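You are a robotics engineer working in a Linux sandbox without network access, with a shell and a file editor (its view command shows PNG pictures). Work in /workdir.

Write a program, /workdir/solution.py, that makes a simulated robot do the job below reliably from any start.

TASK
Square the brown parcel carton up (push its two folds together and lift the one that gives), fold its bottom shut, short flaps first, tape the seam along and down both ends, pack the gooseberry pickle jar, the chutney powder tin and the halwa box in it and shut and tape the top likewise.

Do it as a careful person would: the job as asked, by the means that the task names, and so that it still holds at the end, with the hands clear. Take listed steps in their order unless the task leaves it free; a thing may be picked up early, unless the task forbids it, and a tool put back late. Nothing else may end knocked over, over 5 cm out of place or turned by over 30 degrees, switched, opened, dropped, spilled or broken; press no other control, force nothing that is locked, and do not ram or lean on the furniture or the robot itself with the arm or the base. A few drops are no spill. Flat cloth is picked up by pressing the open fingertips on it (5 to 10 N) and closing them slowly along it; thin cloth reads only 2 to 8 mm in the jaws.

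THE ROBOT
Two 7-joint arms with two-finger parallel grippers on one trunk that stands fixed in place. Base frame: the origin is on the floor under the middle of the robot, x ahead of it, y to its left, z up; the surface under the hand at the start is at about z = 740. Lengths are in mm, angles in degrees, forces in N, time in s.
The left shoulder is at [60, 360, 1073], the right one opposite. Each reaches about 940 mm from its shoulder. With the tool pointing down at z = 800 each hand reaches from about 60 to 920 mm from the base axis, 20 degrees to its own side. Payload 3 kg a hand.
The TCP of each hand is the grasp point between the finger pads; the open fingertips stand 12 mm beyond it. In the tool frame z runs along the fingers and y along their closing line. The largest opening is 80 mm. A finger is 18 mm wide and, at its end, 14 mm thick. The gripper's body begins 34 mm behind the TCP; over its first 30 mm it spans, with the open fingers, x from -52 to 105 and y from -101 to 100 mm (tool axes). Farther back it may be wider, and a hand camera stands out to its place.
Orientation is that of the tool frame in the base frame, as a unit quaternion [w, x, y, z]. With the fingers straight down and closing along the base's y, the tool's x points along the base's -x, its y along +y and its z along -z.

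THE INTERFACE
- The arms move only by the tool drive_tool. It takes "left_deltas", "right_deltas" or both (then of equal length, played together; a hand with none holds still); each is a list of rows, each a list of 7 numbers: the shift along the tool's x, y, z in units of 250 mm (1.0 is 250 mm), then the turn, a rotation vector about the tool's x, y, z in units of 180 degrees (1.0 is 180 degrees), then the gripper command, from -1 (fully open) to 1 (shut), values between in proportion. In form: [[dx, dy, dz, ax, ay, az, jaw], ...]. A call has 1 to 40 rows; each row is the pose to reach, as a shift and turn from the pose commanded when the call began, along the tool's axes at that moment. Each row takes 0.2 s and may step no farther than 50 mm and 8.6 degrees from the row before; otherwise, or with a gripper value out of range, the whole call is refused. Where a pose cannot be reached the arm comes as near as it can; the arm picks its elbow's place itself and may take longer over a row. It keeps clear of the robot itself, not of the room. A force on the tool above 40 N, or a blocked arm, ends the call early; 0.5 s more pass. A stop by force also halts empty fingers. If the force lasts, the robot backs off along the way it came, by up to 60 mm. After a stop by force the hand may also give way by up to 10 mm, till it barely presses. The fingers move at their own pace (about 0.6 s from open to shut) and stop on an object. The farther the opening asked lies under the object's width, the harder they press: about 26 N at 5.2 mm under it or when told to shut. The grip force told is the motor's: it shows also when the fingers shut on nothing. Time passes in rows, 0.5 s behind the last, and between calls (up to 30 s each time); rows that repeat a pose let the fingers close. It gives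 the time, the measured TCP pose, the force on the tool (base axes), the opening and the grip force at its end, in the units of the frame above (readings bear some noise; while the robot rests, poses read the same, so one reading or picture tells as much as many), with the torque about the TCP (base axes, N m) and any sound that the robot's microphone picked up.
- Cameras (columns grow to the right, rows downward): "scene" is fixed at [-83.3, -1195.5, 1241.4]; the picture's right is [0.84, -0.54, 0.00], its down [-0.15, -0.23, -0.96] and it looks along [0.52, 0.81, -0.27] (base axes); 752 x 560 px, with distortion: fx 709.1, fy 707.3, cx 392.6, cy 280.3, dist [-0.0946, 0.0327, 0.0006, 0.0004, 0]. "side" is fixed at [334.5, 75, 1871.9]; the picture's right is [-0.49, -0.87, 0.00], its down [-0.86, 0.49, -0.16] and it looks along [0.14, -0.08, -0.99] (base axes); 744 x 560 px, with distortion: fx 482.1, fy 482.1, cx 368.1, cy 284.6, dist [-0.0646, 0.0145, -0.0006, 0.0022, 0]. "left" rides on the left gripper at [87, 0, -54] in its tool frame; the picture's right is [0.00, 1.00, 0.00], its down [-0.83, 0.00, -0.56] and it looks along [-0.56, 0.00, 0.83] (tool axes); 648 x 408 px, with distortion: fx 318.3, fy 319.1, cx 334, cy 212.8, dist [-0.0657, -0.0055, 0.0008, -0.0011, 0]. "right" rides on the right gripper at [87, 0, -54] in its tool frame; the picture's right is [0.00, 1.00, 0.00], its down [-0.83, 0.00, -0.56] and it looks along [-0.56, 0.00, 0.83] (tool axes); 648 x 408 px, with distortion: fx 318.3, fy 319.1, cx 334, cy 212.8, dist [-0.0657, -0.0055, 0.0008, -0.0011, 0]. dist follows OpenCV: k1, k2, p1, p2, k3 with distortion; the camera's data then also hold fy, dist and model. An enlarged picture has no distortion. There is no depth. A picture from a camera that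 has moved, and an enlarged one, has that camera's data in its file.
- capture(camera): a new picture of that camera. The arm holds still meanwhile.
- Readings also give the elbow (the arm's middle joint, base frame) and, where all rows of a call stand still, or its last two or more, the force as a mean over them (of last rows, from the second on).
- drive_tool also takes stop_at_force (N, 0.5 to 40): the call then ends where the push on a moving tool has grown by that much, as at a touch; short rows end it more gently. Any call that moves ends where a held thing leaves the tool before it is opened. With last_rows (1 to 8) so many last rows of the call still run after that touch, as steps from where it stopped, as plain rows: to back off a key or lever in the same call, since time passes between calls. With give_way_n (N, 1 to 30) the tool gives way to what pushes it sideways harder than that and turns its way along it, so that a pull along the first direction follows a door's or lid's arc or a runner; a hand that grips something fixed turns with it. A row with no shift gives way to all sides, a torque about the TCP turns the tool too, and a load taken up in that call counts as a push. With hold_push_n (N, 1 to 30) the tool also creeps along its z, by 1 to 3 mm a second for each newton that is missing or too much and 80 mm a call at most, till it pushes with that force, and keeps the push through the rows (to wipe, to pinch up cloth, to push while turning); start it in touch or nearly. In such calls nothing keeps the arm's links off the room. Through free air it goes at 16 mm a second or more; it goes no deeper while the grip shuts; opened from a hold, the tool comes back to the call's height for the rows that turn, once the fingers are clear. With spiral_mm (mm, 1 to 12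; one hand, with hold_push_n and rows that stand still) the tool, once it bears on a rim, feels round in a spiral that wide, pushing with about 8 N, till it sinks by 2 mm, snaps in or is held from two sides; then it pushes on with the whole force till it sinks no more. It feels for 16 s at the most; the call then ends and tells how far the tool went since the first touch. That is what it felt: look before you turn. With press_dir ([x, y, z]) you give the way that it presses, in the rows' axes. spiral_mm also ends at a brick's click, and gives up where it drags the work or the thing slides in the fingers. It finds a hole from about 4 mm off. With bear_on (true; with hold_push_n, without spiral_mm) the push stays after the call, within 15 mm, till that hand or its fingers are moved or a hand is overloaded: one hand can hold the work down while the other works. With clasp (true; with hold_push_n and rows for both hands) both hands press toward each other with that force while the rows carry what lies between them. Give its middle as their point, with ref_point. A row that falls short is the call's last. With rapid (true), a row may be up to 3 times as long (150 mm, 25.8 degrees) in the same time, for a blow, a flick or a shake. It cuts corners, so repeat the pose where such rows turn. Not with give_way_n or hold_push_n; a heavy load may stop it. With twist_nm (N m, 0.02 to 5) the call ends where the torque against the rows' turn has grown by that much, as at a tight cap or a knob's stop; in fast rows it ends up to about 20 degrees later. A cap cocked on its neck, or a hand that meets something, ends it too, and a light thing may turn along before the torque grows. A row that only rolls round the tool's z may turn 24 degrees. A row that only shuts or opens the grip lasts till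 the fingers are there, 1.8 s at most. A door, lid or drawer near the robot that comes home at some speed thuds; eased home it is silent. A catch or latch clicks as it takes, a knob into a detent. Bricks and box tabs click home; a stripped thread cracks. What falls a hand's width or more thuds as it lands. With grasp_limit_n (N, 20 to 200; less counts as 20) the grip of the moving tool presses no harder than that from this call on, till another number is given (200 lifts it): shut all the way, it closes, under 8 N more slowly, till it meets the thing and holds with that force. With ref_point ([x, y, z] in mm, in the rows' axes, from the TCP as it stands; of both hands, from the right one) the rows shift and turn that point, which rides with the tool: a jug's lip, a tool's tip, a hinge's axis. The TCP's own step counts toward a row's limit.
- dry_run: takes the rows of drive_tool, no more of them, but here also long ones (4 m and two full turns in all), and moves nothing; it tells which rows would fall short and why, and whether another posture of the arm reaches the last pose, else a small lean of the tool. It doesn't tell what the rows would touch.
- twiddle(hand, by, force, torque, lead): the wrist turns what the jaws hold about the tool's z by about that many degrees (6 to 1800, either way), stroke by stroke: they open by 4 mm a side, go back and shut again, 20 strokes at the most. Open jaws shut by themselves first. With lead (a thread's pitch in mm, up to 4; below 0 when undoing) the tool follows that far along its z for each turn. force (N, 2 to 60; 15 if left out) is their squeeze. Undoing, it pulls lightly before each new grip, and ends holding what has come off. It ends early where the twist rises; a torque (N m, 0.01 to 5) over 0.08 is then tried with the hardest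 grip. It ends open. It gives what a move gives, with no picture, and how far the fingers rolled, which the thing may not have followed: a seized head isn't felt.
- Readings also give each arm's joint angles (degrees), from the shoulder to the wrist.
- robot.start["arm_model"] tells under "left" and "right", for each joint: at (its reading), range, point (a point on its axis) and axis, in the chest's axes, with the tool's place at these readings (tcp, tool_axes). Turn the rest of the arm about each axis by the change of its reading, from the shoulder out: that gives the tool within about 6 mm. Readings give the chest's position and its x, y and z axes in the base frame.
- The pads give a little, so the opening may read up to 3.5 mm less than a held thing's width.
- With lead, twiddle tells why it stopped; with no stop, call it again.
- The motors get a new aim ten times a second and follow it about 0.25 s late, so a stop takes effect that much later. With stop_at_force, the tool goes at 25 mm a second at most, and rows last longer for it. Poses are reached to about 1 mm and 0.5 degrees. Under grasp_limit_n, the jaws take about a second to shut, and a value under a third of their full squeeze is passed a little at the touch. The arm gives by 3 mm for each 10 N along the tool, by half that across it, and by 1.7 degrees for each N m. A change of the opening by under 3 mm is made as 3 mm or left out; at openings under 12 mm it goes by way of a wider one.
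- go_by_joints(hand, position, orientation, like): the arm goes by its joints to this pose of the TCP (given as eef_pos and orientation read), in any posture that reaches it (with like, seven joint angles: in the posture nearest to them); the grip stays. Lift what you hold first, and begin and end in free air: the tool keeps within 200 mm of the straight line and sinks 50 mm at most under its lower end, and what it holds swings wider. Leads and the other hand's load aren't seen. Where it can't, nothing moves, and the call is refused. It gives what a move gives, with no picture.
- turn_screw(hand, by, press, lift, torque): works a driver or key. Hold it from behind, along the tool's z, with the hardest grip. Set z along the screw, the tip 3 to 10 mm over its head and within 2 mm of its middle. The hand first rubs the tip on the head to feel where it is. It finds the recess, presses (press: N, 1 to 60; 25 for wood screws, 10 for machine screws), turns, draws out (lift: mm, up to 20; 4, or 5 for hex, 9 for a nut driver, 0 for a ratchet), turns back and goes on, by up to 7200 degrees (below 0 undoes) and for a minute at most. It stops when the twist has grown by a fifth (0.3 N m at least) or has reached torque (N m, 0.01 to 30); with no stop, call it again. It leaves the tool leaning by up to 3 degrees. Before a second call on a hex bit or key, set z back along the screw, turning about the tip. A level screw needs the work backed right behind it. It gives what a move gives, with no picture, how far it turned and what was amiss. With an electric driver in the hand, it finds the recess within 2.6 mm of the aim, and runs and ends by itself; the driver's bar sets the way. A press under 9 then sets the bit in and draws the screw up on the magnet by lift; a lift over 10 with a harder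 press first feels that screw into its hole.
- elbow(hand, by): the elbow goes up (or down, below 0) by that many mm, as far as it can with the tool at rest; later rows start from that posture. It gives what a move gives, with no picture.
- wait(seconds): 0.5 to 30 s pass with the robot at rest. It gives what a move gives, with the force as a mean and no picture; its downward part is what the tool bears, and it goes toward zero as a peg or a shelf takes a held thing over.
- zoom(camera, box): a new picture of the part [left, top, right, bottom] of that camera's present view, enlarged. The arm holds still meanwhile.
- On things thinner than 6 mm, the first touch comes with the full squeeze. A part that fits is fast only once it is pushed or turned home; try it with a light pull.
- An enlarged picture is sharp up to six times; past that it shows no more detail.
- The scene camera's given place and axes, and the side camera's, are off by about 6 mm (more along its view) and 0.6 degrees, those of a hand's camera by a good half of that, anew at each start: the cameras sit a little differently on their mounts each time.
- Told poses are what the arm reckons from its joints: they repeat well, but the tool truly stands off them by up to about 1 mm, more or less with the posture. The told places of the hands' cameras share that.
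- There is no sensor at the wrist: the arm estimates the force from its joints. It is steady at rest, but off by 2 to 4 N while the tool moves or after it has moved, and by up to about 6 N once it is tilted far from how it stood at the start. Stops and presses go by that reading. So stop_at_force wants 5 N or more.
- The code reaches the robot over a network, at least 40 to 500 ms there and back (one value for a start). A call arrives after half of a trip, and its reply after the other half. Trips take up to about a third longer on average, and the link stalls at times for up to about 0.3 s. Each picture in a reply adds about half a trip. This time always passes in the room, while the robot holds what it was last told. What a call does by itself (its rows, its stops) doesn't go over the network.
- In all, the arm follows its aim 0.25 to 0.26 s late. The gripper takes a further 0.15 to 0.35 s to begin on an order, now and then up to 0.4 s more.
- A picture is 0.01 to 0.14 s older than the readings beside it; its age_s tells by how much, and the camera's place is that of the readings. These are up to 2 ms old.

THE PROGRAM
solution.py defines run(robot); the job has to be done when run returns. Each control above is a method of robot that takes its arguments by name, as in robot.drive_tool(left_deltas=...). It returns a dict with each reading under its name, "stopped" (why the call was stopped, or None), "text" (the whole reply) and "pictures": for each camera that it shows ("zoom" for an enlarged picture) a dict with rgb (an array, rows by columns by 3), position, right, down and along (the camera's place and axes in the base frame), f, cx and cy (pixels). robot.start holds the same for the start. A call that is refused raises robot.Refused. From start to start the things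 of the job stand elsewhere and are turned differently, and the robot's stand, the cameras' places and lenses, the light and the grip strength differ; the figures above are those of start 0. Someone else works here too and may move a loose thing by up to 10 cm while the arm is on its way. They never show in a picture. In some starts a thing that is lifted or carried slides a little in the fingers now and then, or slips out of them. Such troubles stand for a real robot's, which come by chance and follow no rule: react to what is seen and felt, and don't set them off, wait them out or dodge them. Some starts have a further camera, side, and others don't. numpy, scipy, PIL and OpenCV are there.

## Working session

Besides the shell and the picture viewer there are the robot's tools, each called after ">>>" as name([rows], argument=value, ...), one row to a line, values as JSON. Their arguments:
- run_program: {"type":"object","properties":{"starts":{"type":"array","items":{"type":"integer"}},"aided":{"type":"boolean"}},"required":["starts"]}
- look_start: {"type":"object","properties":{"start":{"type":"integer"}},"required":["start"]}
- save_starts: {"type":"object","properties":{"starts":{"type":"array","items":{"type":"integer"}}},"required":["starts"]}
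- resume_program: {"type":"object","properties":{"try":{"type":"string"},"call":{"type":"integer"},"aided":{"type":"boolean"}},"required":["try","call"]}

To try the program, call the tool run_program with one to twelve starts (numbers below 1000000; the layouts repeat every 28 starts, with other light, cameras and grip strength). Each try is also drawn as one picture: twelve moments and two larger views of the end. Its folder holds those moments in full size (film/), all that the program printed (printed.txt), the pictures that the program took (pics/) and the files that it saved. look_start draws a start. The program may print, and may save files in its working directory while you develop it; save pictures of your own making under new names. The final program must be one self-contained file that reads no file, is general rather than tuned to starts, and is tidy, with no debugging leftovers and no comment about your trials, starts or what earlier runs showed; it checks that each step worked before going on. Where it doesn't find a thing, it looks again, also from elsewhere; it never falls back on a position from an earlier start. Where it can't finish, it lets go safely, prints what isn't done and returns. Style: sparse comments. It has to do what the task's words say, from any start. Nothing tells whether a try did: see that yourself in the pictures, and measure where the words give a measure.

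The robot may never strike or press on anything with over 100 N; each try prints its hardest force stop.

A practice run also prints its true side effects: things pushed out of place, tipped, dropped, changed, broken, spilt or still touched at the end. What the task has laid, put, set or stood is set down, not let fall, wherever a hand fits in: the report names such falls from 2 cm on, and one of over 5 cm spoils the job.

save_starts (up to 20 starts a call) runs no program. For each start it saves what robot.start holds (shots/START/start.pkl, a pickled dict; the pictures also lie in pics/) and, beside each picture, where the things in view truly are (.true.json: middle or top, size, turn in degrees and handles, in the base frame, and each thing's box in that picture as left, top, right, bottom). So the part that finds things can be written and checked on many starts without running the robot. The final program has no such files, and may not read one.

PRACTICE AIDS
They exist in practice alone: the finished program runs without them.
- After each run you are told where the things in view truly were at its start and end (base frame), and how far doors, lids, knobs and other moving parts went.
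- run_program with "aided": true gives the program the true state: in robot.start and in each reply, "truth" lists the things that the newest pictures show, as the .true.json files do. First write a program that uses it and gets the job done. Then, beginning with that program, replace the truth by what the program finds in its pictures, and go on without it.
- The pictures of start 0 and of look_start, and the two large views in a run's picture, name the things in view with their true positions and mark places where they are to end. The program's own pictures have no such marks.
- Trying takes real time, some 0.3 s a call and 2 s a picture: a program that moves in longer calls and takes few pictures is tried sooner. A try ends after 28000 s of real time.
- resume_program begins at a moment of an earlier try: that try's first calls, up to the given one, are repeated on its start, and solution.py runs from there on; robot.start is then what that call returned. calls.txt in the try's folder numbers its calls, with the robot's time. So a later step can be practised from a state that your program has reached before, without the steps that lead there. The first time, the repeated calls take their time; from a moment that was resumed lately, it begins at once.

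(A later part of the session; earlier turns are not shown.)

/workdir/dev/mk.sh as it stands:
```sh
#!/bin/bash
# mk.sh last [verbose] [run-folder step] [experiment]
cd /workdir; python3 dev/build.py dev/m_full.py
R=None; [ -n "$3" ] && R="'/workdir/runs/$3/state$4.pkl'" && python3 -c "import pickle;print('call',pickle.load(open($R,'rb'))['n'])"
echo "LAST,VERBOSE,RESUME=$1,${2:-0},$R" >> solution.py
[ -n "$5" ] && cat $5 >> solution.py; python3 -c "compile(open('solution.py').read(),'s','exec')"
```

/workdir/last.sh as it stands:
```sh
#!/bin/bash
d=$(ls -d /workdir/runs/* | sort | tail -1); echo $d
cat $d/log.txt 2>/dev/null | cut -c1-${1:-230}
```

```bash
cd /workdir; cat p/38_models.py p/40_eyes.py; cat dev/m_full.py
```

```text
# ---------------------------------------------------------------- the things

@dataclasses.dataclass
class Carton:
    """spot is the middle of the lowest wall while the carton lies, and of its footprint once it stands.

    angle is that of its corners. short and long tell how far the near (or upper) flaps are folded in;
    the flaps of the other end are either straight or shut.
    """
    spot: Spot
    angle: float = 2.0
    standing: bool = False
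    shut: bool = False
    short: float = 0.0
    long: float = 0.0

    @property
    def foot(self):
        return 53 if self.shut else 121

    @property
    def hinge(self):
        return 99 if self.shut else 168

    def middle(self):
        return self.spot if self.standing else self.spot.moved(70 * cosd(self.angle))

    def panels(self):
        """Middles, axes and half sizes of the walls and flaps."""
        rise = V(cosd(self.angle), 0, sind(self.angle))
        core, aside = 70 * rise + 3.3 * UP, np.cross(Y, rise)
        found = []
        for middle, across, inward, width, depth, fold in (
                (core - 70 * rise, X, UP, 100, 51, self.long), (core + 70 * rise, X, -UP, 100, 51, self.long),
                (core - 100 * X, rise, aside, 70, 47, self.short), (core + 100 * X, rise, -aside, 70, 47, self.short)):
            middle = middle - 1.7 * inward
            found.append((middle, (across, Y, inward), (width, 50, 1.7)))
            for end, bent in ((-Y, fold), (Y, 90 * self.shut)):
                along = end * cosd(bent) + inward * sind(bent)
                found.append((middle + end * depth + along * 35, (across, along, np.cross(across, along)), (width - 0.5, 35, 1.7)))
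        middles, axes, halves = (np.array(part, float) for part in zip(*found))
        turn = rot(UP, self.spot.yaw)
        if self.standing:
            middles, turn = middles - core - Y * self.foot, turn @ rot(-X, 90)
        return self.spot.c + middles @ turn.T, axes @ turn.T, halves


@dataclasses.dataclass
class Item:
    spot: Spot
    top: float


def disc(radius, s=0.0, n=0.0, z=0.0, count=24):
    """Points on a circle, each with its outward normal."""
    normals = np.array([heading(a) for a in np.arange(count) * 360 / count])
    return np.hstack([V(s, n, z) + radius * normals, normals])


def oblong(half_s, half_n, s=0.0, n=0.0, z=0.0):
    """Points on a rectangle's sides, each with its outward normal."""
    return np.array([(*(V(s, n, z) + sign * normal * out + along * t), *(sign * normal))
                     for normal, out, along, half in ((X, half_s, Y, half_n), (Y, half_n, X, half_s)) for sign in (-1, 1)
                     for t in np.linspace(5 - half, half - 5, int(half / 3))])


@dataclasses.dataclass
class Kind:
    colour: str
    rim: np.ndarray
    height: float
    width: float
    yaws: tuple = (0,)

    def outline(self, spot):
        return cv2.convexHull((self.rim[:, :3] @ rot(UP, spot.yaw).T + spot.c)[:, :2].astype(np.float32))[:, 0]


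ITEMS = HALWA, JAR, TIN = 'halwa box', 'gooseberry pickle jar', 'chutney powder tin'
KINDS = {HALWA: Kind('orange', oblong(40, 20), 60, 40, tuple(range(0, 180, 10))),
         JAR: Kind('yellow', disc(27), 68, 54), TIN: Kind('yellow', disc(27.5), 70, 55)}
GUN_RIM = np.vstack([disc(37.5, 36.5, 11.3, 54), oblong(63, 11.5, -90, -17.2, 43)])
GUN_ROLL = disc(45, 36.5, 11.3, 54)[:, :3]


# ---------------------------------------------------------------- vision

def chroma(rgb):
    red, green, blue = np.moveaxis(np.log(rgb + 4.0), -1, 0)
    return blue - red, green - (red + blue) / 2


def opened(mask, size):
    return cv2.morphologyEx(mask.astype(np.uint8), cv2.MORPH_OPEN, np.ones((size, size), np.uint8)) > 0


class View:
    """One picture of a hand's camera. Colours are told by how they differ from the table's."""

    def __init__(self, hand, picture, mount):
        self.hand, self.rgb = hand, picture['rgb'].astype(np.float32)
        self.told = np.array(picture['position'], float), np.column_stack([picture[k] for k in ('right', 'down', 'along')])
        self.lens = np.array([[picture['f'], 0, picture['cx']], [0, picture.get('fy', picture['f']), picture['cy']], [0, 0, 1]])
        self.distortion = np.array(picture.get('dist', np.zeros(5)), float)
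        self.remount(mount)
        smooth = cv2.GaussianBlur(self.rgb, (0, 0), 0.8)
        cool, green = chroma(smooth)
        light = smooth.mean(-1)
        table = (cool > 0.1) & (cool < 0.6) & (green > 0.02) & (light > 50)
        if table.mean() > 0.02:
            cool, green = cool - np.median(cool[table]), green - np.median(green[table])
        else:
            cool, green = cool - 0.27, green - 0.06
        warm = (cool < -0.6) & (green > -0.1) & (light > 22)
        self.green = green
        self.masks = {'table': (cool > -0.16) & (cool < 0.3) & (green > -0.05) & (green < 0.1) & (light > 25),
                      'blue': (cool > 0.4) & (light > 25), 'card': warm & (green < 0.26),
                      'orange': warm & (cool < -1.1) & (green < 0.2), 'yellow': warm & (green > 0.22)}

    def remount(self, mount):
        """Correct the told place of the camera by a shift and a turn in its own axes."""
        self.origin = self.told[0] + self.told[1] @ mount[:3]
        self.axes = self.told[1] @ cv2.Rodrigues(np.radians(mount[3:]))[0]

    def pixels(self, points):
        local = (points - self.origin) @ self.axes
        depth = np.maximum(local[..., 2], 1e-3)
        x, y = np.clip(local[..., 0] / depth, -1.4, 1.4), np.clip(local[..., 1] / depth, -1.4, 1.4)
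        (k1, k2, p1, p2), r = self.distortion[:4], x * x + y * y
        gain = 1 + k1 * r + k2 * r * r
        x, y = x * gain + 2 * p1 * x * y + p2 * (r + 2 * x * x), y * gain + p1 * (r + 2 * y * y) + 2 * p2 * x * y
        return np.stack([x * self.lens[0, 0] + self.lens[0, 2], y * self.lens[1, 1] + self.lens[1, 2]], -1)

    def sights(self, pixels):
        """Directions of the pixels in the camera's axes."""
        if not len(pixels):
            return np.empty((0, 3))
        flat = cv2.undistortPoints(np.array(pixels, float)[:, None], self.lens, self.distortion)[:, 0]
        sights = np.column_stack([flat, np.ones(len(flat))])
        return sights / np.linalg.norm(sights, axis=1, keepdims=True)

    @staticmethod
    def read(image, pixels):
        """Values of the image at the pixels; NaN outside it."""
        where = np.moveaxis(pixels[..., ::-1], -1, 0)
        if image.ndim == 3:
            return np.stack([View.read(image[..., i], pixels) for i in range(3)], -1)
        return map_coordinates(image.astype(np.float32), where, order=1, cval=np.nan)

    def share(self, colour, points):
        return self.read(self.masks[colour], self.pixels(points))

    def card_edge(self):
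        """Pixels, to a fraction, where card borders on the table."""
        card, table = (self.masks[colour].astype(np.float32) for colour in ('card', 'table'))
        field = cv2.GaussianBlur(card - table, (0, 0), 1.5)
        inner = field > 0
        rows, columns = np.nonzero(inner & (cv2.erode(inner.astype(np.uint8), np.eye(3, dtype=np.uint8) | 1) == 0))
        pixels = np.column_stack([columns, rows]).astype(float)
        inward = np.column_stack([g[rows, columns] for g in np.gradient(field)[::-1]])
        inward /= np.linalg.norm(inward, axis=1, keepdims=True) + 1e-9
        keep = (self.read(card, pixels + 2 * inward) > 0.9) & (self.read(table, pixels - 4 * inward) > 0.9)
        pixels, inward, offsets = pixels[keep], inward[keep], np.arange(-4, 2.1, 0.5)
        profile = self.read(self.rgb[..., 0] - self.rgb[..., 2], pixels[:, None] + offsets[:, None] * inward[:, None])
        level = np.clip((profile - profile[:, :1]) / (profile[:, -1:] - profile[:, :1] + 1e-6), 0, 1)
        return pixels + (offsets[-1] + 0.25 - 0.5 * level.sum(1))[:, None] * inward


def miss_distance(origin, rays, panels):
    """By how much each ray passes the nearest panel; negative where it meets one."""
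    middles, axes, halves = panels
    along = np.einsum('rk,pak->rpa', rays, axes)
    start = np.einsum('pk,pak->pa', origin - middles, axes)
    a, b = np.roll(along, 1, 2), np.roll(along, 2, 2)
    apart = abs(np.roll(start, 1, 1) * b - np.roll(start, 2, 1) * a) - np.roll(halves, 1, 1) * abs(b) - np.roll(halves, 2, 1) * abs(a)
    return (apart / (np.hypot(a, b) + 1e-9)).max(2).min(1)


def set_out(points, places):
    """The points of a thing at each of the places (x, y, yaw)."""
    c, s = np.cos(np.radians(places[:, 2:])), np.sin(np.radians(places[:, 2:]))
    x, y, z = points[:, 0], points[:, 1], points[:, 2]
    return np.stack([places[:, :1] + c * x - s * y, places[:, 1:2] + s * x + c * y, np.broadcast_to(TABLE + z, (len(places), len(z)))], -1)


def places_about(spot, reach, step, yaws):
    offsets = np.arange(-(reach // step), reach // step + 1) * step
    return np.array([(spot.c[0] + x, spot.c[1] + y, yaw) for x in offsets for y in offsets for yaw in yaws], float)


def likeness(views, colour, inside, outside, places):
    """How well the colour covers the points inside, and spares those outside, with the thing at each place."""
    scores = np.full((len(views), len(places)), np.nan)
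    for score, view in zip(scores, views):
        middle = view.share(colour, set_out(inside[::len(inside) // 4], places))
        score[np.isfinite(middle).all(1)] = 0
        likely = np.nansum(middle, 1) > 1
        covered, spilt = (view.share(colour, set_out(points, places[likely])) for points in (inside, outside))
        score[likely] = np.where(np.isfinite(covered).mean(1) > 0.7, np.nan_to_num(covered, nan=0.5).mean(1)
                                 - np.nan_to_num(spilt).sum(1) / max(1, len(outside)), np.nan)
    return np.nansum(scores, 0) / np.maximum(np.isfinite(scores).sum(0), min(2, len(views)) * 0.65)


def match(views, colour, rim, z, places):
    """Scores of the places for a coloured top face with this rim."""
    inside, outside = (np.vstack([rim[:, :3] + rim[:, 3:] * d for d in ds]) + UP * z for ds in ((-4, -11), (9,)))
    return likeness(views, colour, inside, outside, places)


def trace(views, rim, spot, z, free_height=False):
    """Fit the rim to the colour edges beside it. Returns the place, the height and the share of edges that agree."""
    state = V(*spot.c[:2], spot.yaw, z)

    def posed(state):
        turn = rot(UP, state[2])
        return rim[:, :3] @ turn.T + V(state[0], state[1], TABLE + state[3]), rim[:, 3:] @ turn.T

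    def misses(state):
        points, normals = posed(state)
        out = []
        for view, chosen, rays in edges:
            hits = view.origin + rays * ((points[chosen, 2] - view.origin[2]) / rays[:, 2])[:, None]
            out.append(((hits - points[chosen]) * normals[chosen]).sum(1))
        return np.concatenate(out + [(state - first) * V(0.01, 0.01, 0.02, 0.05 if free_height else 50)])

    first = state
    for reach in (8, 5, 3):
        points, normals = posed(state)
        offsets, edges = np.arange(-reach, reach + 0.1, 0.25), []
        for view in views:
            pixels = view.pixels(points[:, None] + offsets[:, None] * normals[:, None])
            change = gaussian_filter1d(view.read(view.rgb, pixels), 3, axis=1, order=1, mode='nearest')
            strength = np.linalg.norm(change, axis=2) * (1 - 0.4 * (offsets / reach) ** 2)
            facing = ((view.origin - points) * normals).sum(1) / (view.origin[2] - points[:, 2])
            chosen = np.flatnonzero(np.isfinite(strength).all(1) & (facing < 0.1))
            edges.append((view, chosen, view.sights(pixels[chosen, strength[chosen].argmax(1)]) @ view.axes.T))
        state = least_squares(misses, state, loss='cauchy', f_scale=0.8).x
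    left = abs(misses(state)[:-4])
    return Spot(*state[:3]), state[3], float((left < 1.5).sum() / max(len(left), 0.4 * len(rim)))


class Eyes:
    def __init__(self, rig, ground):
        self.rig, self.ground = rig, ground
        self.mounts = {h: np.zeros(6) for h in HANDS}

    def take(self, hands=HANDS):
        self.rig.send('wait', seconds=0.5)
        return [View(h, self.rig.robot.capture(camera=h)['pictures'][h], self.mounts[h]) for h in hands]

    @staticmethod
    def seek_carton(views, guess, reach, turn):
        """The guess, moved to where card best covers it."""
        middles, axes, halves = dataclasses.replace(guess, spot=Spot(0, 0, 0)).panels()
        inside = np.vstack([middles + (axes[:, 0] * (halves[:, :1] - 4) * a + axes[:, 1] * (halves[:, 1:2] - 4) * b)
                            for a, b in ((0, 0), (-1, -1), (-1, 1), (1, -1), (1, 1), (0, -1), (0, 1))]) - TABLE * UP
        spot = guess.spot
        for step, turn_step in ((20, 8), (6, 2)):
            places = places_about(spot, reach, step, spot.yaw + np.arange(-(turn // turn_step), turn // turn_step + 1) * turn_step)
            away = np.linalg.norm(places - V(*guess.spot.c[:2], guess.spot.yaw), axis=1)
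            spot, reach, turn = Spot(*places[np.argmax(likeness(views, 'card', inside, inside[:0], places) - 5e-5 * away)]), 18, 6
        return dataclasses.replace(guess, spot=spot)

    def fit_carton(self, views, guess, slack, calibrate=False):
        """Fit the carton's silhouette; slack is how far angle, short and long may be off. Also returns the share that agrees."""
        data = []
        for view in views:
            rows, columns = np.nonzero(cv2.erode(view.masks['table'].astype(np.uint8), np.ones((5, 5), np.uint8))[::7, ::7])
            edge, bare = view.sights(view.card_edge()[::2]), view.sights(7 * np.column_stack([columns, rows]))
            data.append([sights[miss_distance(view.origin, sights @ view.axes.T, guess.panels()) < near]
                         for sights, near in ((edge, 45), (bare, 25))])
        first = np.r_[guess.spot.c[:2], guess.spot.yaw, guess.angle, guess.short, guess.long, np.zeros(12 * calibrate)]
        spread = np.r_[100, 100, 30, slack, np.tile([2.5, 2.5, 2.5, 0.25, 0.25, 0.25], 2 * calibrate)]

        def carton(state):
            return dataclasses.replace(guess, spot=Spot(*state[:3]), angle=state[3], short=state[4], long=state[5])

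        def misses(state):
            panels, edges, bare = carton(state).panels(), [], []
            for view, sights in zip(views, data):
                if calibrate:
                    view.remount(state[6:].reshape(2, 6)[HANDS.index(view.hand)])
                edges.append(miss_distance(view.origin, sights[0] @ view.axes.T, panels))
                bare.append(np.minimum(miss_distance(view.origin, sights[1] @ view.axes.T, panels), 0))
            return np.concatenate(edges), np.concatenate(bare)

        def costs(state, scale):
            miss = np.concatenate(misses(state))
            return np.r_[scale * np.sign(miss) * np.sqrt(np.log1p((miss / scale) ** 2)), 4 * (state - first) / spread]

        state = first
        for scale in (6, 1.5):
            state = least_squares(costs, state, args=(scale,), x_scale=np.minimum(spread, 2), diff_step=None, max_nfev=15).x
        edges, bare = misses(state)
        if calibrate:
            self.mounts = dict(zip(HANDS, state[6:].reshape(2, 6)))
        good, bad = (abs(edges) < 3).sum(), 3 * (bare < -4).sum() + ((abs(edges) > 3) & (edges < 12)).sum()
        return carton(state), float(good / max(good + bad, 60))

    def carton(self, views, guess, slack=(15, 20, 20)):
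        """The carton as seen, or None."""
        found, agreeing = self.fit_carton(views, guess, slack)
        if agreeing < 0.85:
            found, agreeing = max((found, agreeing), self.fit_carton(views, self.seek_carton(views, guess, 140, 48), slack),
                                  key=lambda fit: fit[1])
        self.agreeing = agreeing  #dev
        return found if agreeing > 0.6 else None

    @staticmethod
    def gun(views, about, reach, yaws):
        places = places_about(about, reach, 8, yaws)
        inside = GUN_RIM[:, :3] - 7 * GUN_RIM[:, 3:]
        scores = likeness(views, 'blue', inside, inside[:0], places) * likeness(views, 'card', GUN_ROLL, inside[:0], places)
        spot, _, agreeing = trace(views, GUN_RIM, Spot(*places[scores.argmax()]), 0)
        print('gun', scores.max(), agreeing)  #dev
        return spot if scores.max() > 0.6 and agreeing > 0.5 else None

    @staticmethod
    def hold(view, pose):
        """How the gun sits in the hand at this pose, from the outline of its handle; or None."""
        def misses(state):
            roller, axes = Hold(*state).place(pose)
            handle = (roller + axes @ V(-233.5, 33, 0))[None], axes.T[None], V(57, 5.3, 8)[None]
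            return miss_distance(view.origin, rays, handle) - 6

        blue = opened(view.masks['blue'], 5).astype(np.uint8)
        rays = view.sights(np.argwhere(blue > cv2.erode(blue, None))[:, ::-1]) @ view.axes.T
        state = first = V(*dataclasses.astuple(Hold()))
        rays = rays[misses(first) < 25]
        for scale in (8, 3, 1):
            state = least_squares(lambda s: np.r_[misses(s), 0.3 * (s - first)], state, loss='cauchy', f_scale=scale).x
        print('hold', state, (abs(misses(state)) < 1.5).sum(), len(rays))  #dev
        return Hold(*state) if (abs(misses(state)) < 1.5).sum() > max(100, 0.5 * len(rays)) else None

    @staticmethod
    def item(views, name, about, reach, others=()):
        """The item near the spot about, or None; others are the spots of items that are not meant."""
        kind = KINDS[name]
        places = places_about(about, reach, 5, kind.yaws)
        for other in others:
            places = places[np.linalg.norm(places[:, :2] - other.c[:2], axis=1) > 35]
        scores = match(views, kind.colour, kind.rim, kind.height + 6, places)
        best = np.argmax(scores - 0.15 / reach * np.linalg.norm(places[:, :2] - about.c[:2], axis=1))
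        spot, top, agreeing = trace(views, kind.rim, Spot(*places[best]), kind.height + 6, len(views) > 1)
        top = kind.height + 8 * (top > kind.height + 3.5)
        spot, _, agreeing = trace(views, kind.rim, spot, top)
        print('item', name, scores[best], agreeing)  #dev
        return Item(spot, top) if scores[best] > 0.4 and agreeing > 0.5 else None

    def items(self, views):
        """All items that can be found. The jar's lid is the greener of the two."""
        found = {}
        for name in KINDS:
            item = self.item(views, name, Spot(600, 160, 0), 300, [other.spot for other in found.values()])
            if item:
                found[name] = item
        if JAR in found and TIN in found:
            def green(item):
                lid = disc(16)[:, :3] + item.spot.at(0, 0, item.top)
                return np.nanmedian([view.read(view.green, view.pixels(lid)) for view in views])

            found[TIN], found[JAR] = sorted((found[JAR], found[TIN]), key=green)
        return found

    def map_table(self, views, carton, gun, items):
        """Enter the table's edges and whatever else stands on it in the map."""
        ground, points = self.ground, self.ground.points()
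        free = opened(np.any([view.share('table', points) > 0.9 for view in views], 0), 4)
        flat = ground.fill([rectangle(carton.spot, (-112, 252), (-133, 133))])
        labels = cv2.connectedComponents((free | flat).astype(np.uint8))[1]
        free &= labels == labels[flat][0]
        ground.table = ground.distance(ground.fill([cv2.boxPoints(cv2.minAreaRect(points[free][:, :2].astype(np.float32)))]))
        ground.mark('gun', 58, gun_outlines(gun))
        for name, item in items.items():
            ground.mark(name, item.top, [KINDS[name].outline(item.spot)])
        rest = opened((ground.table < -12) & ~free & ~flat & (ground.things['gun'][1] > 25), 4)
        tall = opened(rest & (np.min([ground.things[name][1] for name in items], 0) > 70), 9)
        ground.things['low'] = 8, ground.distance(rest)
        ground.things['tall'] = 130, ground.distance(tall)
        ground.things['high'] = 270, np.maximum(ground.distance(tall), 70 - ground.distance(free))

def freeze(o):
    if isinstance(o,dict): return {k:freeze(v) for k,v in o.items() if k!='pictures'}
    if isinstance(o,(list,tuple)): return type(o)(freeze(v) for v in o)
    if type(o).__name__ in ('Spot','Carton','Item','Arm','Ground','Hold'): return {'__c':type(o).__name__,'d':freeze(o.__dict__)}
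    return o
def thaw(o):
    if isinstance(o,dict) and '__c' in o: x=object.__new__(globals()[o['__c']]); x.__dict__.update(thaw(o['d'])); return x
    if isinstance(o,dict): return {k:thaw(v) for k,v in o.items()}
    if isinstance(o,(list,tuple)): return type(o)(thaw(v) for v in o)
    return o
QLOG=[]
class Proxy:
    def __init__(s,robot,n): s.r,s.n,s.start,s.Refused,s.T,s.t,s.shots=robot,n,robot.start,robot.Refused,{},0,[]; s.fresh={}
    def __getattr__(s,name):
        def f(**k):
            s.n+=1
            try: r=getattr(s.r,name)(**k)
            except s.Refused as e: print(f'   #{s.n} REFUSED {name}: {e}',k.get('hand',''),V(*k.get('like',[])).round(),V(*k.get('position',[])).round()); raise
            s.t=r.get('t',s.t)
            if name in('drive_tool','go_by_joints'): QLOG.append((name,k,{a:b for a,b in r.items() if 'joint a' in a or 'eef' in a or 'orient' in a or a=='stopped'}))
            if name=='dry_run':
                if 'short' in r['text']: print(f'   #{s.n} dry',r['text'][:330].replace('\n',' '))
                return r
            if name=='capture':
                t=tdict(r.get('truth') or []); s.T.update(t); s.fresh.update(t)
                s.shots.append(dict(n=s.n,hand=k['camera'],pic=r['pictures'][k['camera']],truth=t))
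            elif name!='wait':
                s.fresh={}
                heard=' '.join(l for l in r['text'].split('\n') if l.startswith('heard'))
                if r['stopped'] or heard and VERBOSE is not None or VERBOSE or name=='go_by_joints':
                    rows=len(k.get('left_deltas') or k.get('right_deltas') or [])
                    print(f"   #{s.n} t{s.t:.0f} {name[:5]} {k.get('hand','')} {rows} L{V(*r['left_ft_force'])} {r['left_grip_width']:.0f} R{V(*r['right_ft_force'])} {r['right_grip_width']:.0f} {heard} {(r['stopped'] or '')[:90]}"+(f" q{V(*r[k['hand']+'_joint angles']).round()}" if 'hand' in k else ''))
            return r
        return f
def derr(a,b): d=a.c-b.c; return f'({d@b.e:.1f},{d@b.n:.1f},{wrap(a.yaw-b.yaw):.1f})'
def spy(job,px):
    eyes=job.eyes; fit,gun,item=eyes.fit_carton,eyes.gun,eyes.item
    def fit2(views,guess,*a,**k):
        c,q=fit(views,guess,*a,**k); o=f'  #{px.n} fit {cs(c)} q{q:.2f} from{derr(guess.spot,c.spot)}'
        try: t=true_carton(px.fresh,guess); o+=f' err{derr(c.spot,t.spot)} true th{t.angle:.0f} {"up" if t.standing else "ly"} {flaps(px.fresh)}'
        except Exception as e: pass
        px.shots[-1].setdefault('fits',[]).append(freeze((guess,c,q,len(views),dict(eyes.mounts)))); print(o); return c,q
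    def gun2(*a,**k):
        g=gun(*a,**k); x=px.fresh.get('blue tape gun')
        print(f'  #{px.n} gun',g and sp(g),x and g and derr(g,Spot(*x['centre'][:2],x['yaw']))); return g
    def item2(views,name,*a,**k):
        i=item(views,name,*a,**k); x=px.fresh.get(name)
        print(f'  #{px.n} {name[:5]}',i and (sp(i.spot),i.top),x and i and (derr(i.spot,Spot(*x['centre'][:2],x['yaw'])),x['foot_top_z'][1]-740)); return i
    eyes.fit_carton,eyes.gun,eyes.item=fit2,gun2,item2
def run(robot):
    first=0; px=Proxy(robot,0); t0=time.time()
    if RESUME:
        st=pickle.load(open(RESUME,'rb')); first=st['step']; px.n=st['n']; px.start=dict(st['start'],**{k:v for k,v in robot.start.items() if k not in('arm_model',)})
    job=Job(px)
    if RESUME:
        d=thaw(st['job']); job.ground.__dict__.update(d.pop('ground').__dict__); job.__dict__.update(d); job.rig.__dict__.update(thaw(st['rig'])); job.eyes.mounts=st['mounts']
    spy(job,px)
    try:
        for i,(name,step) in enumerate(job.steps()):
            if i<first: continue
            pickle.dump(dict(step=i,n=px.n,start=freeze(px.start),mounts=job.eyes.mounts,job=freeze({k:v for k,v in job.__dict__.items() if k not in('rig','eyes')}),
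                             rig=freeze({k:getattr(job.rig,k) for k in('aim','load')})),open(f'state{i}.pkl','wb'))
            if i>LAST: break
            print(f'== {i} {name} #{px.n} t{px.t:.0f} real{time.time()-t0:.0f}'); step()
            if i==0: print('  work',sp(job.work))
    except Exception as e: print(traceback.format_exc()[-700:])
    print(f'== end #{px.n} t{px.t:.0f} real{time.time()-t0:.0f}')
    pickle.dump(px.shots,open('shots2.pkl','wb')); pickle.dump(QLOG,open('qlog.pkl','wb'))
def peek(job,tag='',cams=('side',)):
    px=job.rig.robot; px.fresh={}
    for c in cams: px.capture(camera=c)
    try: t=true_carton(px.fresh,job.carton); o=f'{derr(t.spot,job.carton.spot)} th{t.angle:.0f} {flaps(px.fresh)}'
    except Exception: o='?'
    print(f'  #{px.n} {tag} {o} L{job.rig.force("left")} {job.rig.opening("left"):.0f} R{job.rig.force("right")} {job.rig.opening("right"):.0f}')

def true_hold(job):
    x=job.rig.robot.fresh.get('blue tape gun')
    if not x or not x.get('handles'): return None
    p,R=job.rig.pose('right'); c,h=R.T@(V(*x['centre'])-p),R.T@(V(*x['handles'][0])-p)
    d=c-h; tilt=math.degrees(math.atan2(d[2],-d[0])); H=Hold(tilt); g=H.tool@c
    H.along,H.above=g[0]+143.5,g[2]; H.y=(g[1],(H.tool@h)[1]); return H
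def hs(H): return H and f'hold({H.tilt:.1f},{H.along:.1f},{H.above:.1f})'+(f' y{V(*H.y)}' if hasattr(H,'y') else '')
def loc(job,H):
    p,R=job.rig.pose('right'); b=job.carton.spot; d=p+R@H.tool.T@H.roller-b.c; return f'({d@b.e:.0f},{d@b.n:.0f},{d[2]-job.carton.hinge-6:.0f})'
def st(job,tag,cams=('right',)):
    b=job.carton.spot; rig=job.rig; px=rig.robot; T=V(*rig.reply['right_torque'])@b.n; w=rig.opening('right'); F={h:V(rig.force(h)@b.e,rig.force(h)@b.n,rig.force(h)[2]) for h in HANDS}; px.fresh={}
    for c in cams: px.capture(camera=c)
    try: t=true_carton(px.fresh,job.carton); o=f'{derr(t.spot,b)} {flaps({k:v for k,v in px.fresh.items() if ("back " in k or "front " in k) and ("top" in k)==job.carton.shut})}'
    except Exception: o=''
    H=true_hold(job); px.shots[-1]['hold']=freeze(H)
    print(f"  #{px.n} {tag} R{loc(job,H or Hold())} FR{F['right']} FL{F['left']} T{T:.2f} w{w:.1f} {hs(H)} {o} {rig.heard.replace('heard: ','')}"); rig.heard=''
    return H
def keep(job,name,step):
    rig=job.rig
    pickle.dump(dict(step=step,n=rig.robot.n,start=freeze(rig.robot.start),mounts=job.eyes.mounts,job=freeze({k:v for k,v in job.__dict__.items() if k not in('rig','eyes')}),rig=freeze({k:getattr(rig,k) for k in('aim','load')})),open(f'state{name}.pkl','wb'))

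def note(self,tag):
    if NOTES: h=self.rig.heard; st(self,f'{tag} {hs(self.hold)[4:]}'); self.rig.heard=h
NOTES=1
Job.note=note
```

```bash
cd /workdir; export OMP_NUM_THREADS=1; dev/mk.sh 7 None 069_start21 7; cat p/10_arm.py; cat dev/fake.py
```

```text
1660 lines
call 58
# ---------------------------------------------------------------- arms

STRETCHED = 27.0  # elbow angle of the longest reach
LINKS = 21  # spheres around an arm's links

# Solids are modelled as rows of spheres (x, y, z, radius).
HAND = np.array([(0, y, z, 9) for y in (-32, 0, 32) for z in (3, -12, -27)]
                + [(0, y, z, 22) for y in np.linspace(-80, 80, 7) for z in (-55, -80)]
                + [(-36, 0, -66, 19), (89, 0, -69, 21), (62, 0, -82, 10), (45, 0, -95, 10)]
                + [(0, 0, z, 46) for z in (-125, -160, -210, -245)], float)
GUN = np.array([(-68, 28, 22, 55), (-118, -8, 38, 30), (-164, -33, 53, 20), (72, 0, -24, 16), (105, 0, -34, 16)], float)


def placed(solid, pose):
    return np.column_stack([solid[:, :3] @ pose[1].T + pose[0], solid[:, 3]])


def gap(a, b):
    return float((np.linalg.norm(a[:, None, :3] - b[None, :, :3], axis=2) - a[:, None, 3] - b[None, :, 3]).min())


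class Arm:
    """Kinematics of one arm, used to choose postures."""

    def __init__(self, start, hand):
        model, chest = start['arm_model'][hand], np.array(start['chest axes'], float).T
        origin = np.array(start['chest position'], float)
        self.side, self.zero = SIDE[hand], np.array(model['at'], float)
        self.low, self.high = np.array(model['range'], float).T
        self.low[3] = max(self.low[3], STRETCHED)
        self.points = np.array(model['point'], float) @ chest.T + origin
        self.axes = np.array([unit(chest @ a) for a in np.array(model['axis'], float)])
        self.tcp = chest @ np.array(model['tcp'], float) + origin
        self.tool = Rotation.from_matrix(chest @ np.array(model['tool_axes'], float).T).as_matrix()
        self.skew = np.array([np.cross(np.eye(3), a) for a in self.axes])

    def forward(self, q):
        a = np.radians(q - self.zero)[:, None, None]
        turns = np.eye(3) + np.sin(a) * self.skew + (1 - np.cos(a)) * (self.skew @ self.skew)
        R, t, points, axes = np.eye(3), np.zeros(3), np.empty((7, 3)), np.empty((7, 3))
        for i in range(7):
            points[i], axes[i] = R @ self.points[i] + t, R @ self.axes[i]
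            R = R @ turns[i]
            t = points[i] - R @ self.points[i]
        return R @ self.tcp + t, R @ self.tool, points, axes

    def solve(self, q, pose, relax=2, steps=20):
        """Joint angles near q for the pose, and their distance from the limits (below 0: not reached)."""
        for i in range(relax + steps):
            p, R, points, axes = self.forward(q)
            miss = np.r_[(pose[0] - p) / 300, cv2.Rodrigues(pose[1] @ R.T)[0][:, 0]]
            if i >= relax and np.linalg.norm(miss) < 2e-3:
                return q, float(np.minimum(q - self.low, self.high - q).min())
            J = np.vstack([np.cross(axes, p - points).T / 300, axes.T])
            inverse = J.T @ np.linalg.inv(J @ J.T + 1e-4 * np.eye(6))
            move = inverse @ miss
            if i < relax:
                inward = -0.06 * ((2 * q - self.low - self.high) / (self.high - self.low)) ** 5
                move += inward - inverse @ (J @ inward)
            move *= min(1.0, 0.35 / max(1e-9, abs(move).max()))
            q = np.clip(q + np.degrees(move), self.low, self.high)
        return q, -100 * float(np.linalg.norm(miss))

    def follow(self, q, way):
        """Postures along the way, and the smallest margin met."""
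        q, worst = self.solve(np.array(q, float), way[0], steps=60)
        postures = [q]
        for a, b in zip(way, way[1:]):
            for pose in between(a, b, row_count(a, b, 70, 20)):
                q, margin = self.solve(q, pose)
                worst = min(worst, margin)
            postures.append(q)
        return postures, worst

    def keeps_close(self, q, route):
        """Whether a straight move of the joints to the route's end stays near the route, and the tool near a straight line."""
        line = np.linspace(q, route[-1], len(route) + 1)
        path, wanted = (np.array([self.forward(q)[0] for q in qs]) for qs in (line, route))
        chord = np.linspace(path[0], path[-1], 20)
        return (np.linalg.norm(path[1:] - wanted, axis=1).max() < 50 and path[:, 2].min() > chord[:, 2].min() - 30
                and np.linalg.norm(path[:, None] - chord, axis=2).min(1).max() < 150)

    def body(self, q):
        """Spheres around the links and, after these, around the hand."""
        p, R, points, axes = self.forward(q)
        shoulder, elbow, wrist = points[0], points[3], points[4]
        upper, fore, across = unit(points[2] - shoulder), axes[4] * np.sign(axes[4] @ (wrist - elbow)), axes[5] * self.side
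        links = ([(*(shoulder - UP * k), 65) for k in (0, 100, 200)] + [(*(shoulder + axes[1] * k), 58) for k in (-75, 75)]
                 + [(*(shoulder + upper * k), 58) for k in (110, 170, 230)] + [(*(elbow + axes[3] * k), 55) for k in (-58, 0, 58)]
                 + [(*(wrist - fore * k + across * out), r) for k, out, r in (
                     (320, 0, 54), (265, 0, 54), (220, 0, 54), (180, 50, 42), (140, 80, 28), (100, 88, 28), (55, 95, 28),
                     (0, 30, 50), (0, 82, 50), (0, -5, 45))])
        return np.vstack([links, placed(HAND, (p, R))])
import glob,pickle,json,sys
src=''.join(open(f).read() for f in sorted(glob.glob('/workdir/p/*.py')) if '40_' not in f)
exec(src); exec(open('/workdir/dev/truth.py').read().replace("_log = open('log.txt', 'w')","_log=sys.stdout"))
from multiprocessing import Pool
EDGE=json.load(open('/workdir/dev/edges.json')); G21=pickle.load(open('/workdir/runs/060_start21/state1.pkl','rb'))['job']['ground']['d']
def alltruth(s):
    T={}
    for f in glob.glob(f'/workdir/shots/{s}/pics/*.true.json'): T.update(tdict(json.load(open(f))['things']))
    return T
class Fake:
    class Refused(Exception): pass
    def __init__(s,n):
        s.start=pickle.load(open(f'/workdir/shots/{n}/start.pkl','rb')); s.arms={h:Arm(s.start,h) for h in HANDS}
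        s.q={h:V(*s.start[h+'_joint angles']) for h in HANDS}; s.cmd={h:s.arms[h].forward(s.q[h])[:2] for h in HANDS}; s.t=0; s.reset()
    def reset(s): s.m={h:99 for h in HANDS}; s.g=999; s.c=999; s.j=''; s.jg=999; s.tab=999; s.t0=s.t
    def reply(s):
        r={'stopped':None,'text':'heard: rip, snap','t':s.t}
        for h in HANDS:
            p,R=s.cmd[h]; x,y,z,w=Rotation.from_matrix(R).as_quat()
            r.update({h+'_eef_pos':p,h+'_orientation':[w,x,y,z],h+'_joint angles':s.q[h],h+'_grip_width':20,h+'_ft_force':[0,0,0]})
        return r
    def check(s,jump=False):
        B={h:s.job.rig.solid(h,s.q[h]) for h in HANDS}; g=gap(B['left'],B['right'])
        if jump: s.jg=min(s.jg,g)
        elif g<s.g: s.g=g; s.at=f'{s.cmd["left"][0].round()}{s.cmd["right"][0].round()}'
        for h in HANDS: s.c=min(s.c,s.job.ground.clearance(B[h][6:],s.ignore))
    def drive_tool(s,**k):
        base=dict(s.cmd); rows={h:k[h+'_deltas'] for h in HANDS if h+'_deltas' in k}
        for i in range(len(next(iter(rows.values())))):
            for h in rows:
                r=np.array(rows[h][i]); p,R=base[h]; s.cmd[h]=(p+R@r[:3]*250,R@cv2.Rodrigues(r[3:6]*math.pi)[0])
                s.q[h],m=s.arms[h].solve(s.q[h],s.cmd[h],relax=1); s.m[h]=min(s.m[h],m)
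            s.t+=.2
            if i%2==0: s.check()
        s.t+=.7; return s.reply()
    def dry_run(s,**k):
        q=dict(s.q); at=dict(s.cmd); rows={h:k[h+'_deltas'] for h in HANDS if h+'_deltas' in k}; out={}
        for i in range(len(next(iter(rows.values())))):
            for h in rows:
                r=np.array(rows[h][i]); p,R=s.cmd[h]; to=(p+R@r[:3]*250,R@cv2.Rodrigues(r[3:6]*math.pi)[0])
                for pose in between(at[h],to,row_count(at[h],to,45,8)):
                    q[h],m=s.arms[h].solve(q[h],pose,relax=1)
                    if m<.5: A=s.arms[h]; out.setdefault(h,f'{h} hand would fall short {i}j{np.minimum(q[h]-A.low,A.high-q[h]).argmin()+1}')
                at[h]=to
            a,b=[s.arms[h].body(q[h]) for h in HANDS]
            if min(gap(a[:LINKS],b),gap(a,b[:LINKS]))<15: out.setdefault('o',f'other arm {i}')
        if out: s.j+='['+' '.join(v[0]+v.split()[-1] for v in out.values())+']'
        return {'text':' '.join(out.values())}
    def wait(s,seconds): s.t+=seconds; return s.reply()
    def go_by_joints(s,hand,position,orientation,like):
        q0=s.q[hand]; w,x,y,z=orientation; s.j+=hand[0]
        for t in np.linspace(0,1,12): s.q[hand]=q0+(V(*like)-q0)*t; s.check(True)
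        s.cmd[hand]=(V(*position),Rotation.from_quat([x,y,z,w]).as_matrix()); s.t+=4; return s.reply()
class Eyes:
    def __init__(s,rig,ground): s.rig,s.ground=rig,ground
    def setup(s,n):
        T=alltruth(n); c=T['carton inside']; o=V(*c['top'])+rot(UP,c['yaw'])@V(0,45,0); e=EDGE[str(n)]
        s.c=Carton(Spot(o[0],o[1],c['yaw']%360)); s.g=Spot(*e['gun']); s.i={k:Item(Spot(*T[k]['centre'][:2],T[k]['yaw']),T[k]['foot_top_z'][1]-740) for k in ITEMS}
        s.sh=(round((e['edge']-EDGE['21']['edge'])/4),round((e['right']-EDGE['21']['right'])/4)); b=T[TIN]
        m=(V(*T[JAR]['centre'])+V(*T[HALWA]['centre'])+V(*T[TIN]['centre']))/3; s.board=Spot(m[0],m[1],b['yaw'])
    def take(s,hands=HANDS): return [None]*len(hands)
    def hold(s,*a): return None
    def seek_carton(s,*a): return s.c
    def fit_carton(s,v,guess,*a,**k): return guess,1
    def carton(s,v,guess,*a,**k): return guess
    def gun(s,v,about,reach,*a,**k): return s.g if reach>200 else about
    def items(s,v): return dict(s.i)
    def item(s,v,name,*a,**k): return s.i[name]
    def map_table(s,v,carton,gun,items):
        from scipy.ndimage import shift
        g=s.ground; mv=lambda f:shift(f,s.sh,order=0,mode='nearest'); g.table=mv(G21['table'])
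        for k in('tall','high'): g.things[k]=G21['things'][k][0],mv(G21['things'][k][1])
        g.mark('gun',58,gun_outlines(gun)); g.mark('low',8,[rectangle(s.board,(-55,55),(-135,135))])
        for name,item in items.items(): g.mark(name,item.top,[KINDS[name].outline(item.spot)])
Job.note=lambda *a:None
def one(n):
    out=[]; r=Fake(n); job=Job(r); r.job=job; job.eyes.setup(n); r.ignore=[]
    global print
    print=lambda *a:None
    for i,(name,step) in enumerate(job.steps()):
        if i>LAST: break
        r.step=i; r.reset(); r.ignore=['gun'] if 'tape' in name else [name[9:]]; t=time.time(); c0=job.carton
        try: step()
        except Failed as e: out.append(f'  {name} FAILED {e}'); break
        if i==1: out.append(f'{n}: flat{sp(c0.spot)} -> {sp(job.carton.spot)} work{sp(job.work)} edge {EDGE[str(n)]["edge"]:.0f}')
        bad=r.j.count('[')>BAD or min(r.m.values())<0 or r.g<(5 if 'long' in name else 12 if 'tape' in name else 30) or r.c<10 or r.jg<30
        if bad or VERB: out.append(f'  {i:2d} {name[:18]:18s} L{r.m["left"]:4.0f} R{r.m["right"]:4.0f} gap{r.g:4.0f} room{r.c:4.0f} jumps {r.j:5s} {r.jg:4.0f}  {r.at if r.g<35 else ""}')
    return '\n'.join(out)
if __name__=='__main__':
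    VERB='-v' in sys.argv; BAD=0 if '-j' in sys.argv else 1; LAST=([int(a[2:]) for a in sys.argv if a.startswith('-l')] or [99])[0]
    N=[int(a) for a in sys.argv[1:] if a.isdigit()] or range(28)
    with Pool(2) as p:
        for o in p.imap(one,N): builtins.print(o,flush=True)
```

>>> resume_program(try="069_start21", call=58, aided=true)

```text
start 21: the program ran to its end; ended at 221 s after 20 calls; force stops 0; side effects: parcel gun is still touched; picture: runs/079_start21/film.png
truly, at the start (base frame, mm): brown parcel carton middle [490.0, -10.0, 742.0], turned -90.0 degrees; gooseberry pickle jar middle [606.0, 249.0, 782.0], turned 59.0 degrees; brown parcel carton inside top [445.0, -10.0, 813.0], turned -90.0 degrees; chutney powder tin middle [529.0, 295.0, 783.0], turned 59.0 degrees; halwa box middle [452.0, 341.0, 778.0], turned 59.0 degrees; brown parcel carton back wall middle [490.0, -150.0, 751.0], turned to 178.0 degrees (shut 90.0, open 0.0); brown parcel carton left wall middle [490.0, 20.0, 748.0], turned to 2.0 degrees (shut 90.0, open 0.0); brown parcel carton back bottom flap middle [404.0, -150.0, 751.0], turned to 0.0 degrees (shut 90.0, open 0.0); brown parcel carton right wall middle [490.0, -180.0, 744.0], turned to 2.0 degrees (shut 90.0, open 0.0); brown parcel carton front bottom flap middle [404.0, -10.0, 742.0], turned to 0.0 degrees (shut 90.0, open 0.0); brown parcel carton back top flap middle [576.0, -150.0, 751.0], turned to 0.0 degrees (shut 90.0, open 0.0); brown parcel carton left bottom flap middle [408.0, 20.0, 748.0], turned to 0.0 degrees (shut 90.0, open 0.0); brown parcel carton front top flap middle [576.0, -10.0, 742.0], turned to 0.0 degrees (shut 90.0, open 0.0); brown parcel carton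 right bottom flap middle [408.0, -180.0, 744.0], turned to -0.0 degrees (shut 90.0, open 0.0); brown parcel carton left top flap middle [572.0, 20.0, 748.0], turned to 0.0 degrees (shut 90.0, open 0.0); food board middle [529.0, 295.0, 744.0], turned 59.0 degrees
truly, at the end (base frame, mm): brown parcel carton middle [390.0, -70.0, 861.0], turned -115.0 degrees; gooseberry pickle jar middle [606.0, 249.0, 782.0], turned 59.0 degrees; brown parcel carton inside top [456.0, -100.0, 906.0], turned -115.0 degrees; chutney powder tin middle [529.0, 295.0, 783.0], turned 59.0 degrees; halwa box middle [452.0, 341.0, 778.0], turned 59.0 degrees; blue tape gun middle [515.0, 32.0, 1020.0], turned 65.0 degrees; brown parcel carton left bottom flap middle [481.0, -42.0, 909.0], turned to 88.6 degrees (shut 90.0, open 0.0); brown parcel carton front bottom flap middle [415.0, -81.0, 936.0], turned to 48.8 degrees (shut 90.0, open 0.0); brown parcel carton back bottom flap middle [493.0, -124.0, 934.0], turned to 52.1 degrees (shut 90.0, open 0.0); brown parcel carton left wall middle [497.0, -10.0, 861.0], turned to 87.3 degrees (shut 90.0, open 0.0); brown parcel carton right bottom flap middle [428.0, -164.0, 909.0], turned to 88.6 degrees (shut 90.0, open 0.0); brown parcel carton back wall middle [518.0, -136.0, 861.0], turned to 92.7 degrees (shut 90.0, open 0.0); brown parcel carton left top flap middle [497.0, -10.0, 779.0], turned to -0.3 degrees (shut 90.0, open 0.0); brown parcel carton right wall middle [412.0, -196.0, 861.0], turned to 87.3 degrees (shut 90.0, open 0.0); brown parcel carton front top flap middle [391.0, -71.0, 775.0], turned to 1.3 degrees (shut 90.0, open 0.0); brown parcel carton back top flap middle [517.0, -135.0, 775.0], turned to 1.8 degrees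 (shut 90.0, open 0.0)
truly, parts that move: brown parcel carton back wall turns from 90 (shut) to 0 (open) degrees: 178 at the start, 92.7 to 178 on the way, 92.7 at the end; brown parcel carton left wall turns from 90 (shut) to 0 (open) degrees: 2 at the start, 2 to 87.3 on the way, 87.3 at the end; brown parcel carton back bottom flap turns from 90 (shut) to 0 (open) degrees: 0 at the start, 0 to 52.1 on the way, 52.1 at the end; brown parcel carton right wall turns from 90 (shut) to 0 (open) degrees: 2 at the start, 2 to 87.3 on the way, 87.3 at the end; brown parcel carton front bottom flap turns from 90 (shut) to 0 (open) degrees: 0 at the start, 0 to 48.8 on the way, 48.8 at the end; brown parcel carton back top flap turns from 90 (shut) to 0 (open) degrees: 0 at the start, 0 to 1.8 on the way, 1.8 at the end; brown parcel carton left bottom flap turns from 90 (shut) to 0 (open) degrees: 0 at the start, 0 to 88.6 on the way, 88.6 at the end; brown parcel carton front top flap turns from 90 (shut) to 0 (open) degrees: 0 at the start, 0 to 1.3 on the way, 1.3 at the end
```

```bash
cd /workdir; ./last.sh 300
```

```text
/workdir/runs/079_start21
== 7 tape the bottom #58 t0 real0
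gun 0.9861111044883728 0.9354838709677419
  #62 gun (520.7,-381.3,9.5) (0.5,-1.4,-0.5)
   #65 dry left hand would fall short: row 12, 13, 14, 15, 16, 17 (row 12: joint 3, 7 at its end (1 is at the shoulder); short by 77.0 mm and 12.0 degrees; another posture of the arm reaches the last pose)
   #66 t199 go_by left 0 L[0.5 0.3 0.3] 30 R[-0.8  0.  -3.7] 22   q[-40.  -8.  49. 135.   7.  79.  30.]
   #67 t200 go_by left 0 L[ 1.5  0.6 -1. ] 30 R[ 0.   0.4 -3.7] 22   q[-33. -27.  23. 140.  21.  74.  46.]
   #68 t203 go_by right 0 L[-2.1  1.   0.7] 30 R[ 1.6  0.1 -6.6] 22   q[-104.   25.  124.  135.  -23.  109.    6.]
   #69 t205 go_by right 0 L[ 0.6  0.4 -1.1] 30 R[ 1.9  0.4 -6.9] 22   q[-89.   8. 127. 126. -14. 152.  -0.]
   #70 REFUSED go_by_joints: it found no way there; nothing moved right [-36. -31.  23. 150.  27. 132. -19.] [ 215. -292. 1116.]
   #71 dry left hand would fall short: row 10, 11, 12, 13, 14, 15, 16, 17, 18 (row 10: the arm would meet the other arm; short by 17.0 mm and 2.0 degrees; no clear posture reaches the last pose from here)
   #72 REFUSED go_by_joints: it found no way there; nothing moved right [-30. -17.  30. 139.  14. 142. -14.] [ 229. -303. 1146.]
   #73 dry left hand would fall short: row 10, 11, 12, 13, 14, 15, 16, 17, 18 (row 10: the arm would meet the other arm; short by 17.0 mm and 2.0 degrees; no clear posture reaches the last pose from here)
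   #74 REFUSED go_by_joints: it found no way there; nothing moved right [-17. -17.  18. 139.  14. 139.  -9.] [ 228. -306. 1143.]
   #75 dry left hand would fall short: row 10, 11, 12, 13, 14, 15, 16, 17, 18 (row 10: the arm would meet the other arm; short by 17.0 mm and 2.0 degrees; no clear posture reaches the last pose from here)
   #76 REFUSED go_by_joints: it found no way there; nothing moved right [-40. -21.  37. 141.  18. 141. -19.] [ 223. -299. 1141.]
e
    self.lay_tape(missing)
    ~~~~~~~~~~~~~^^^^^^^^^
  File "solution.py", line 1428, in lay_tape
    rig.follow(way('bring'))
    ~~~~~~~~~~^^^^^^^^^^^^^^
  File "solution.py", line 360, in follow
    return all(self.drive({h: own[i:i + 40] for h, own in rows.items()}, options) for i in range(0, total, 40))
  File "solution.py", line 360, in <genexpr>
    return all(self.drive({h: own[i:i + 40] for h, own in rows.items()}, options) for i in range(0, total, 40))
               ~~~~~~~~~~^^^^^^^^^^^^^^^^^^^^^^^^^^^^^^^^^^^^^^^^^^^^^^^^^^^^^^^^
  File "solution.py", line 383, in drive
    raise (Slipped if 'left the tool' in why else Blocked)(why)
<run_path>.Blocked: a pose is out of reach

== end #78 t221 real78
```

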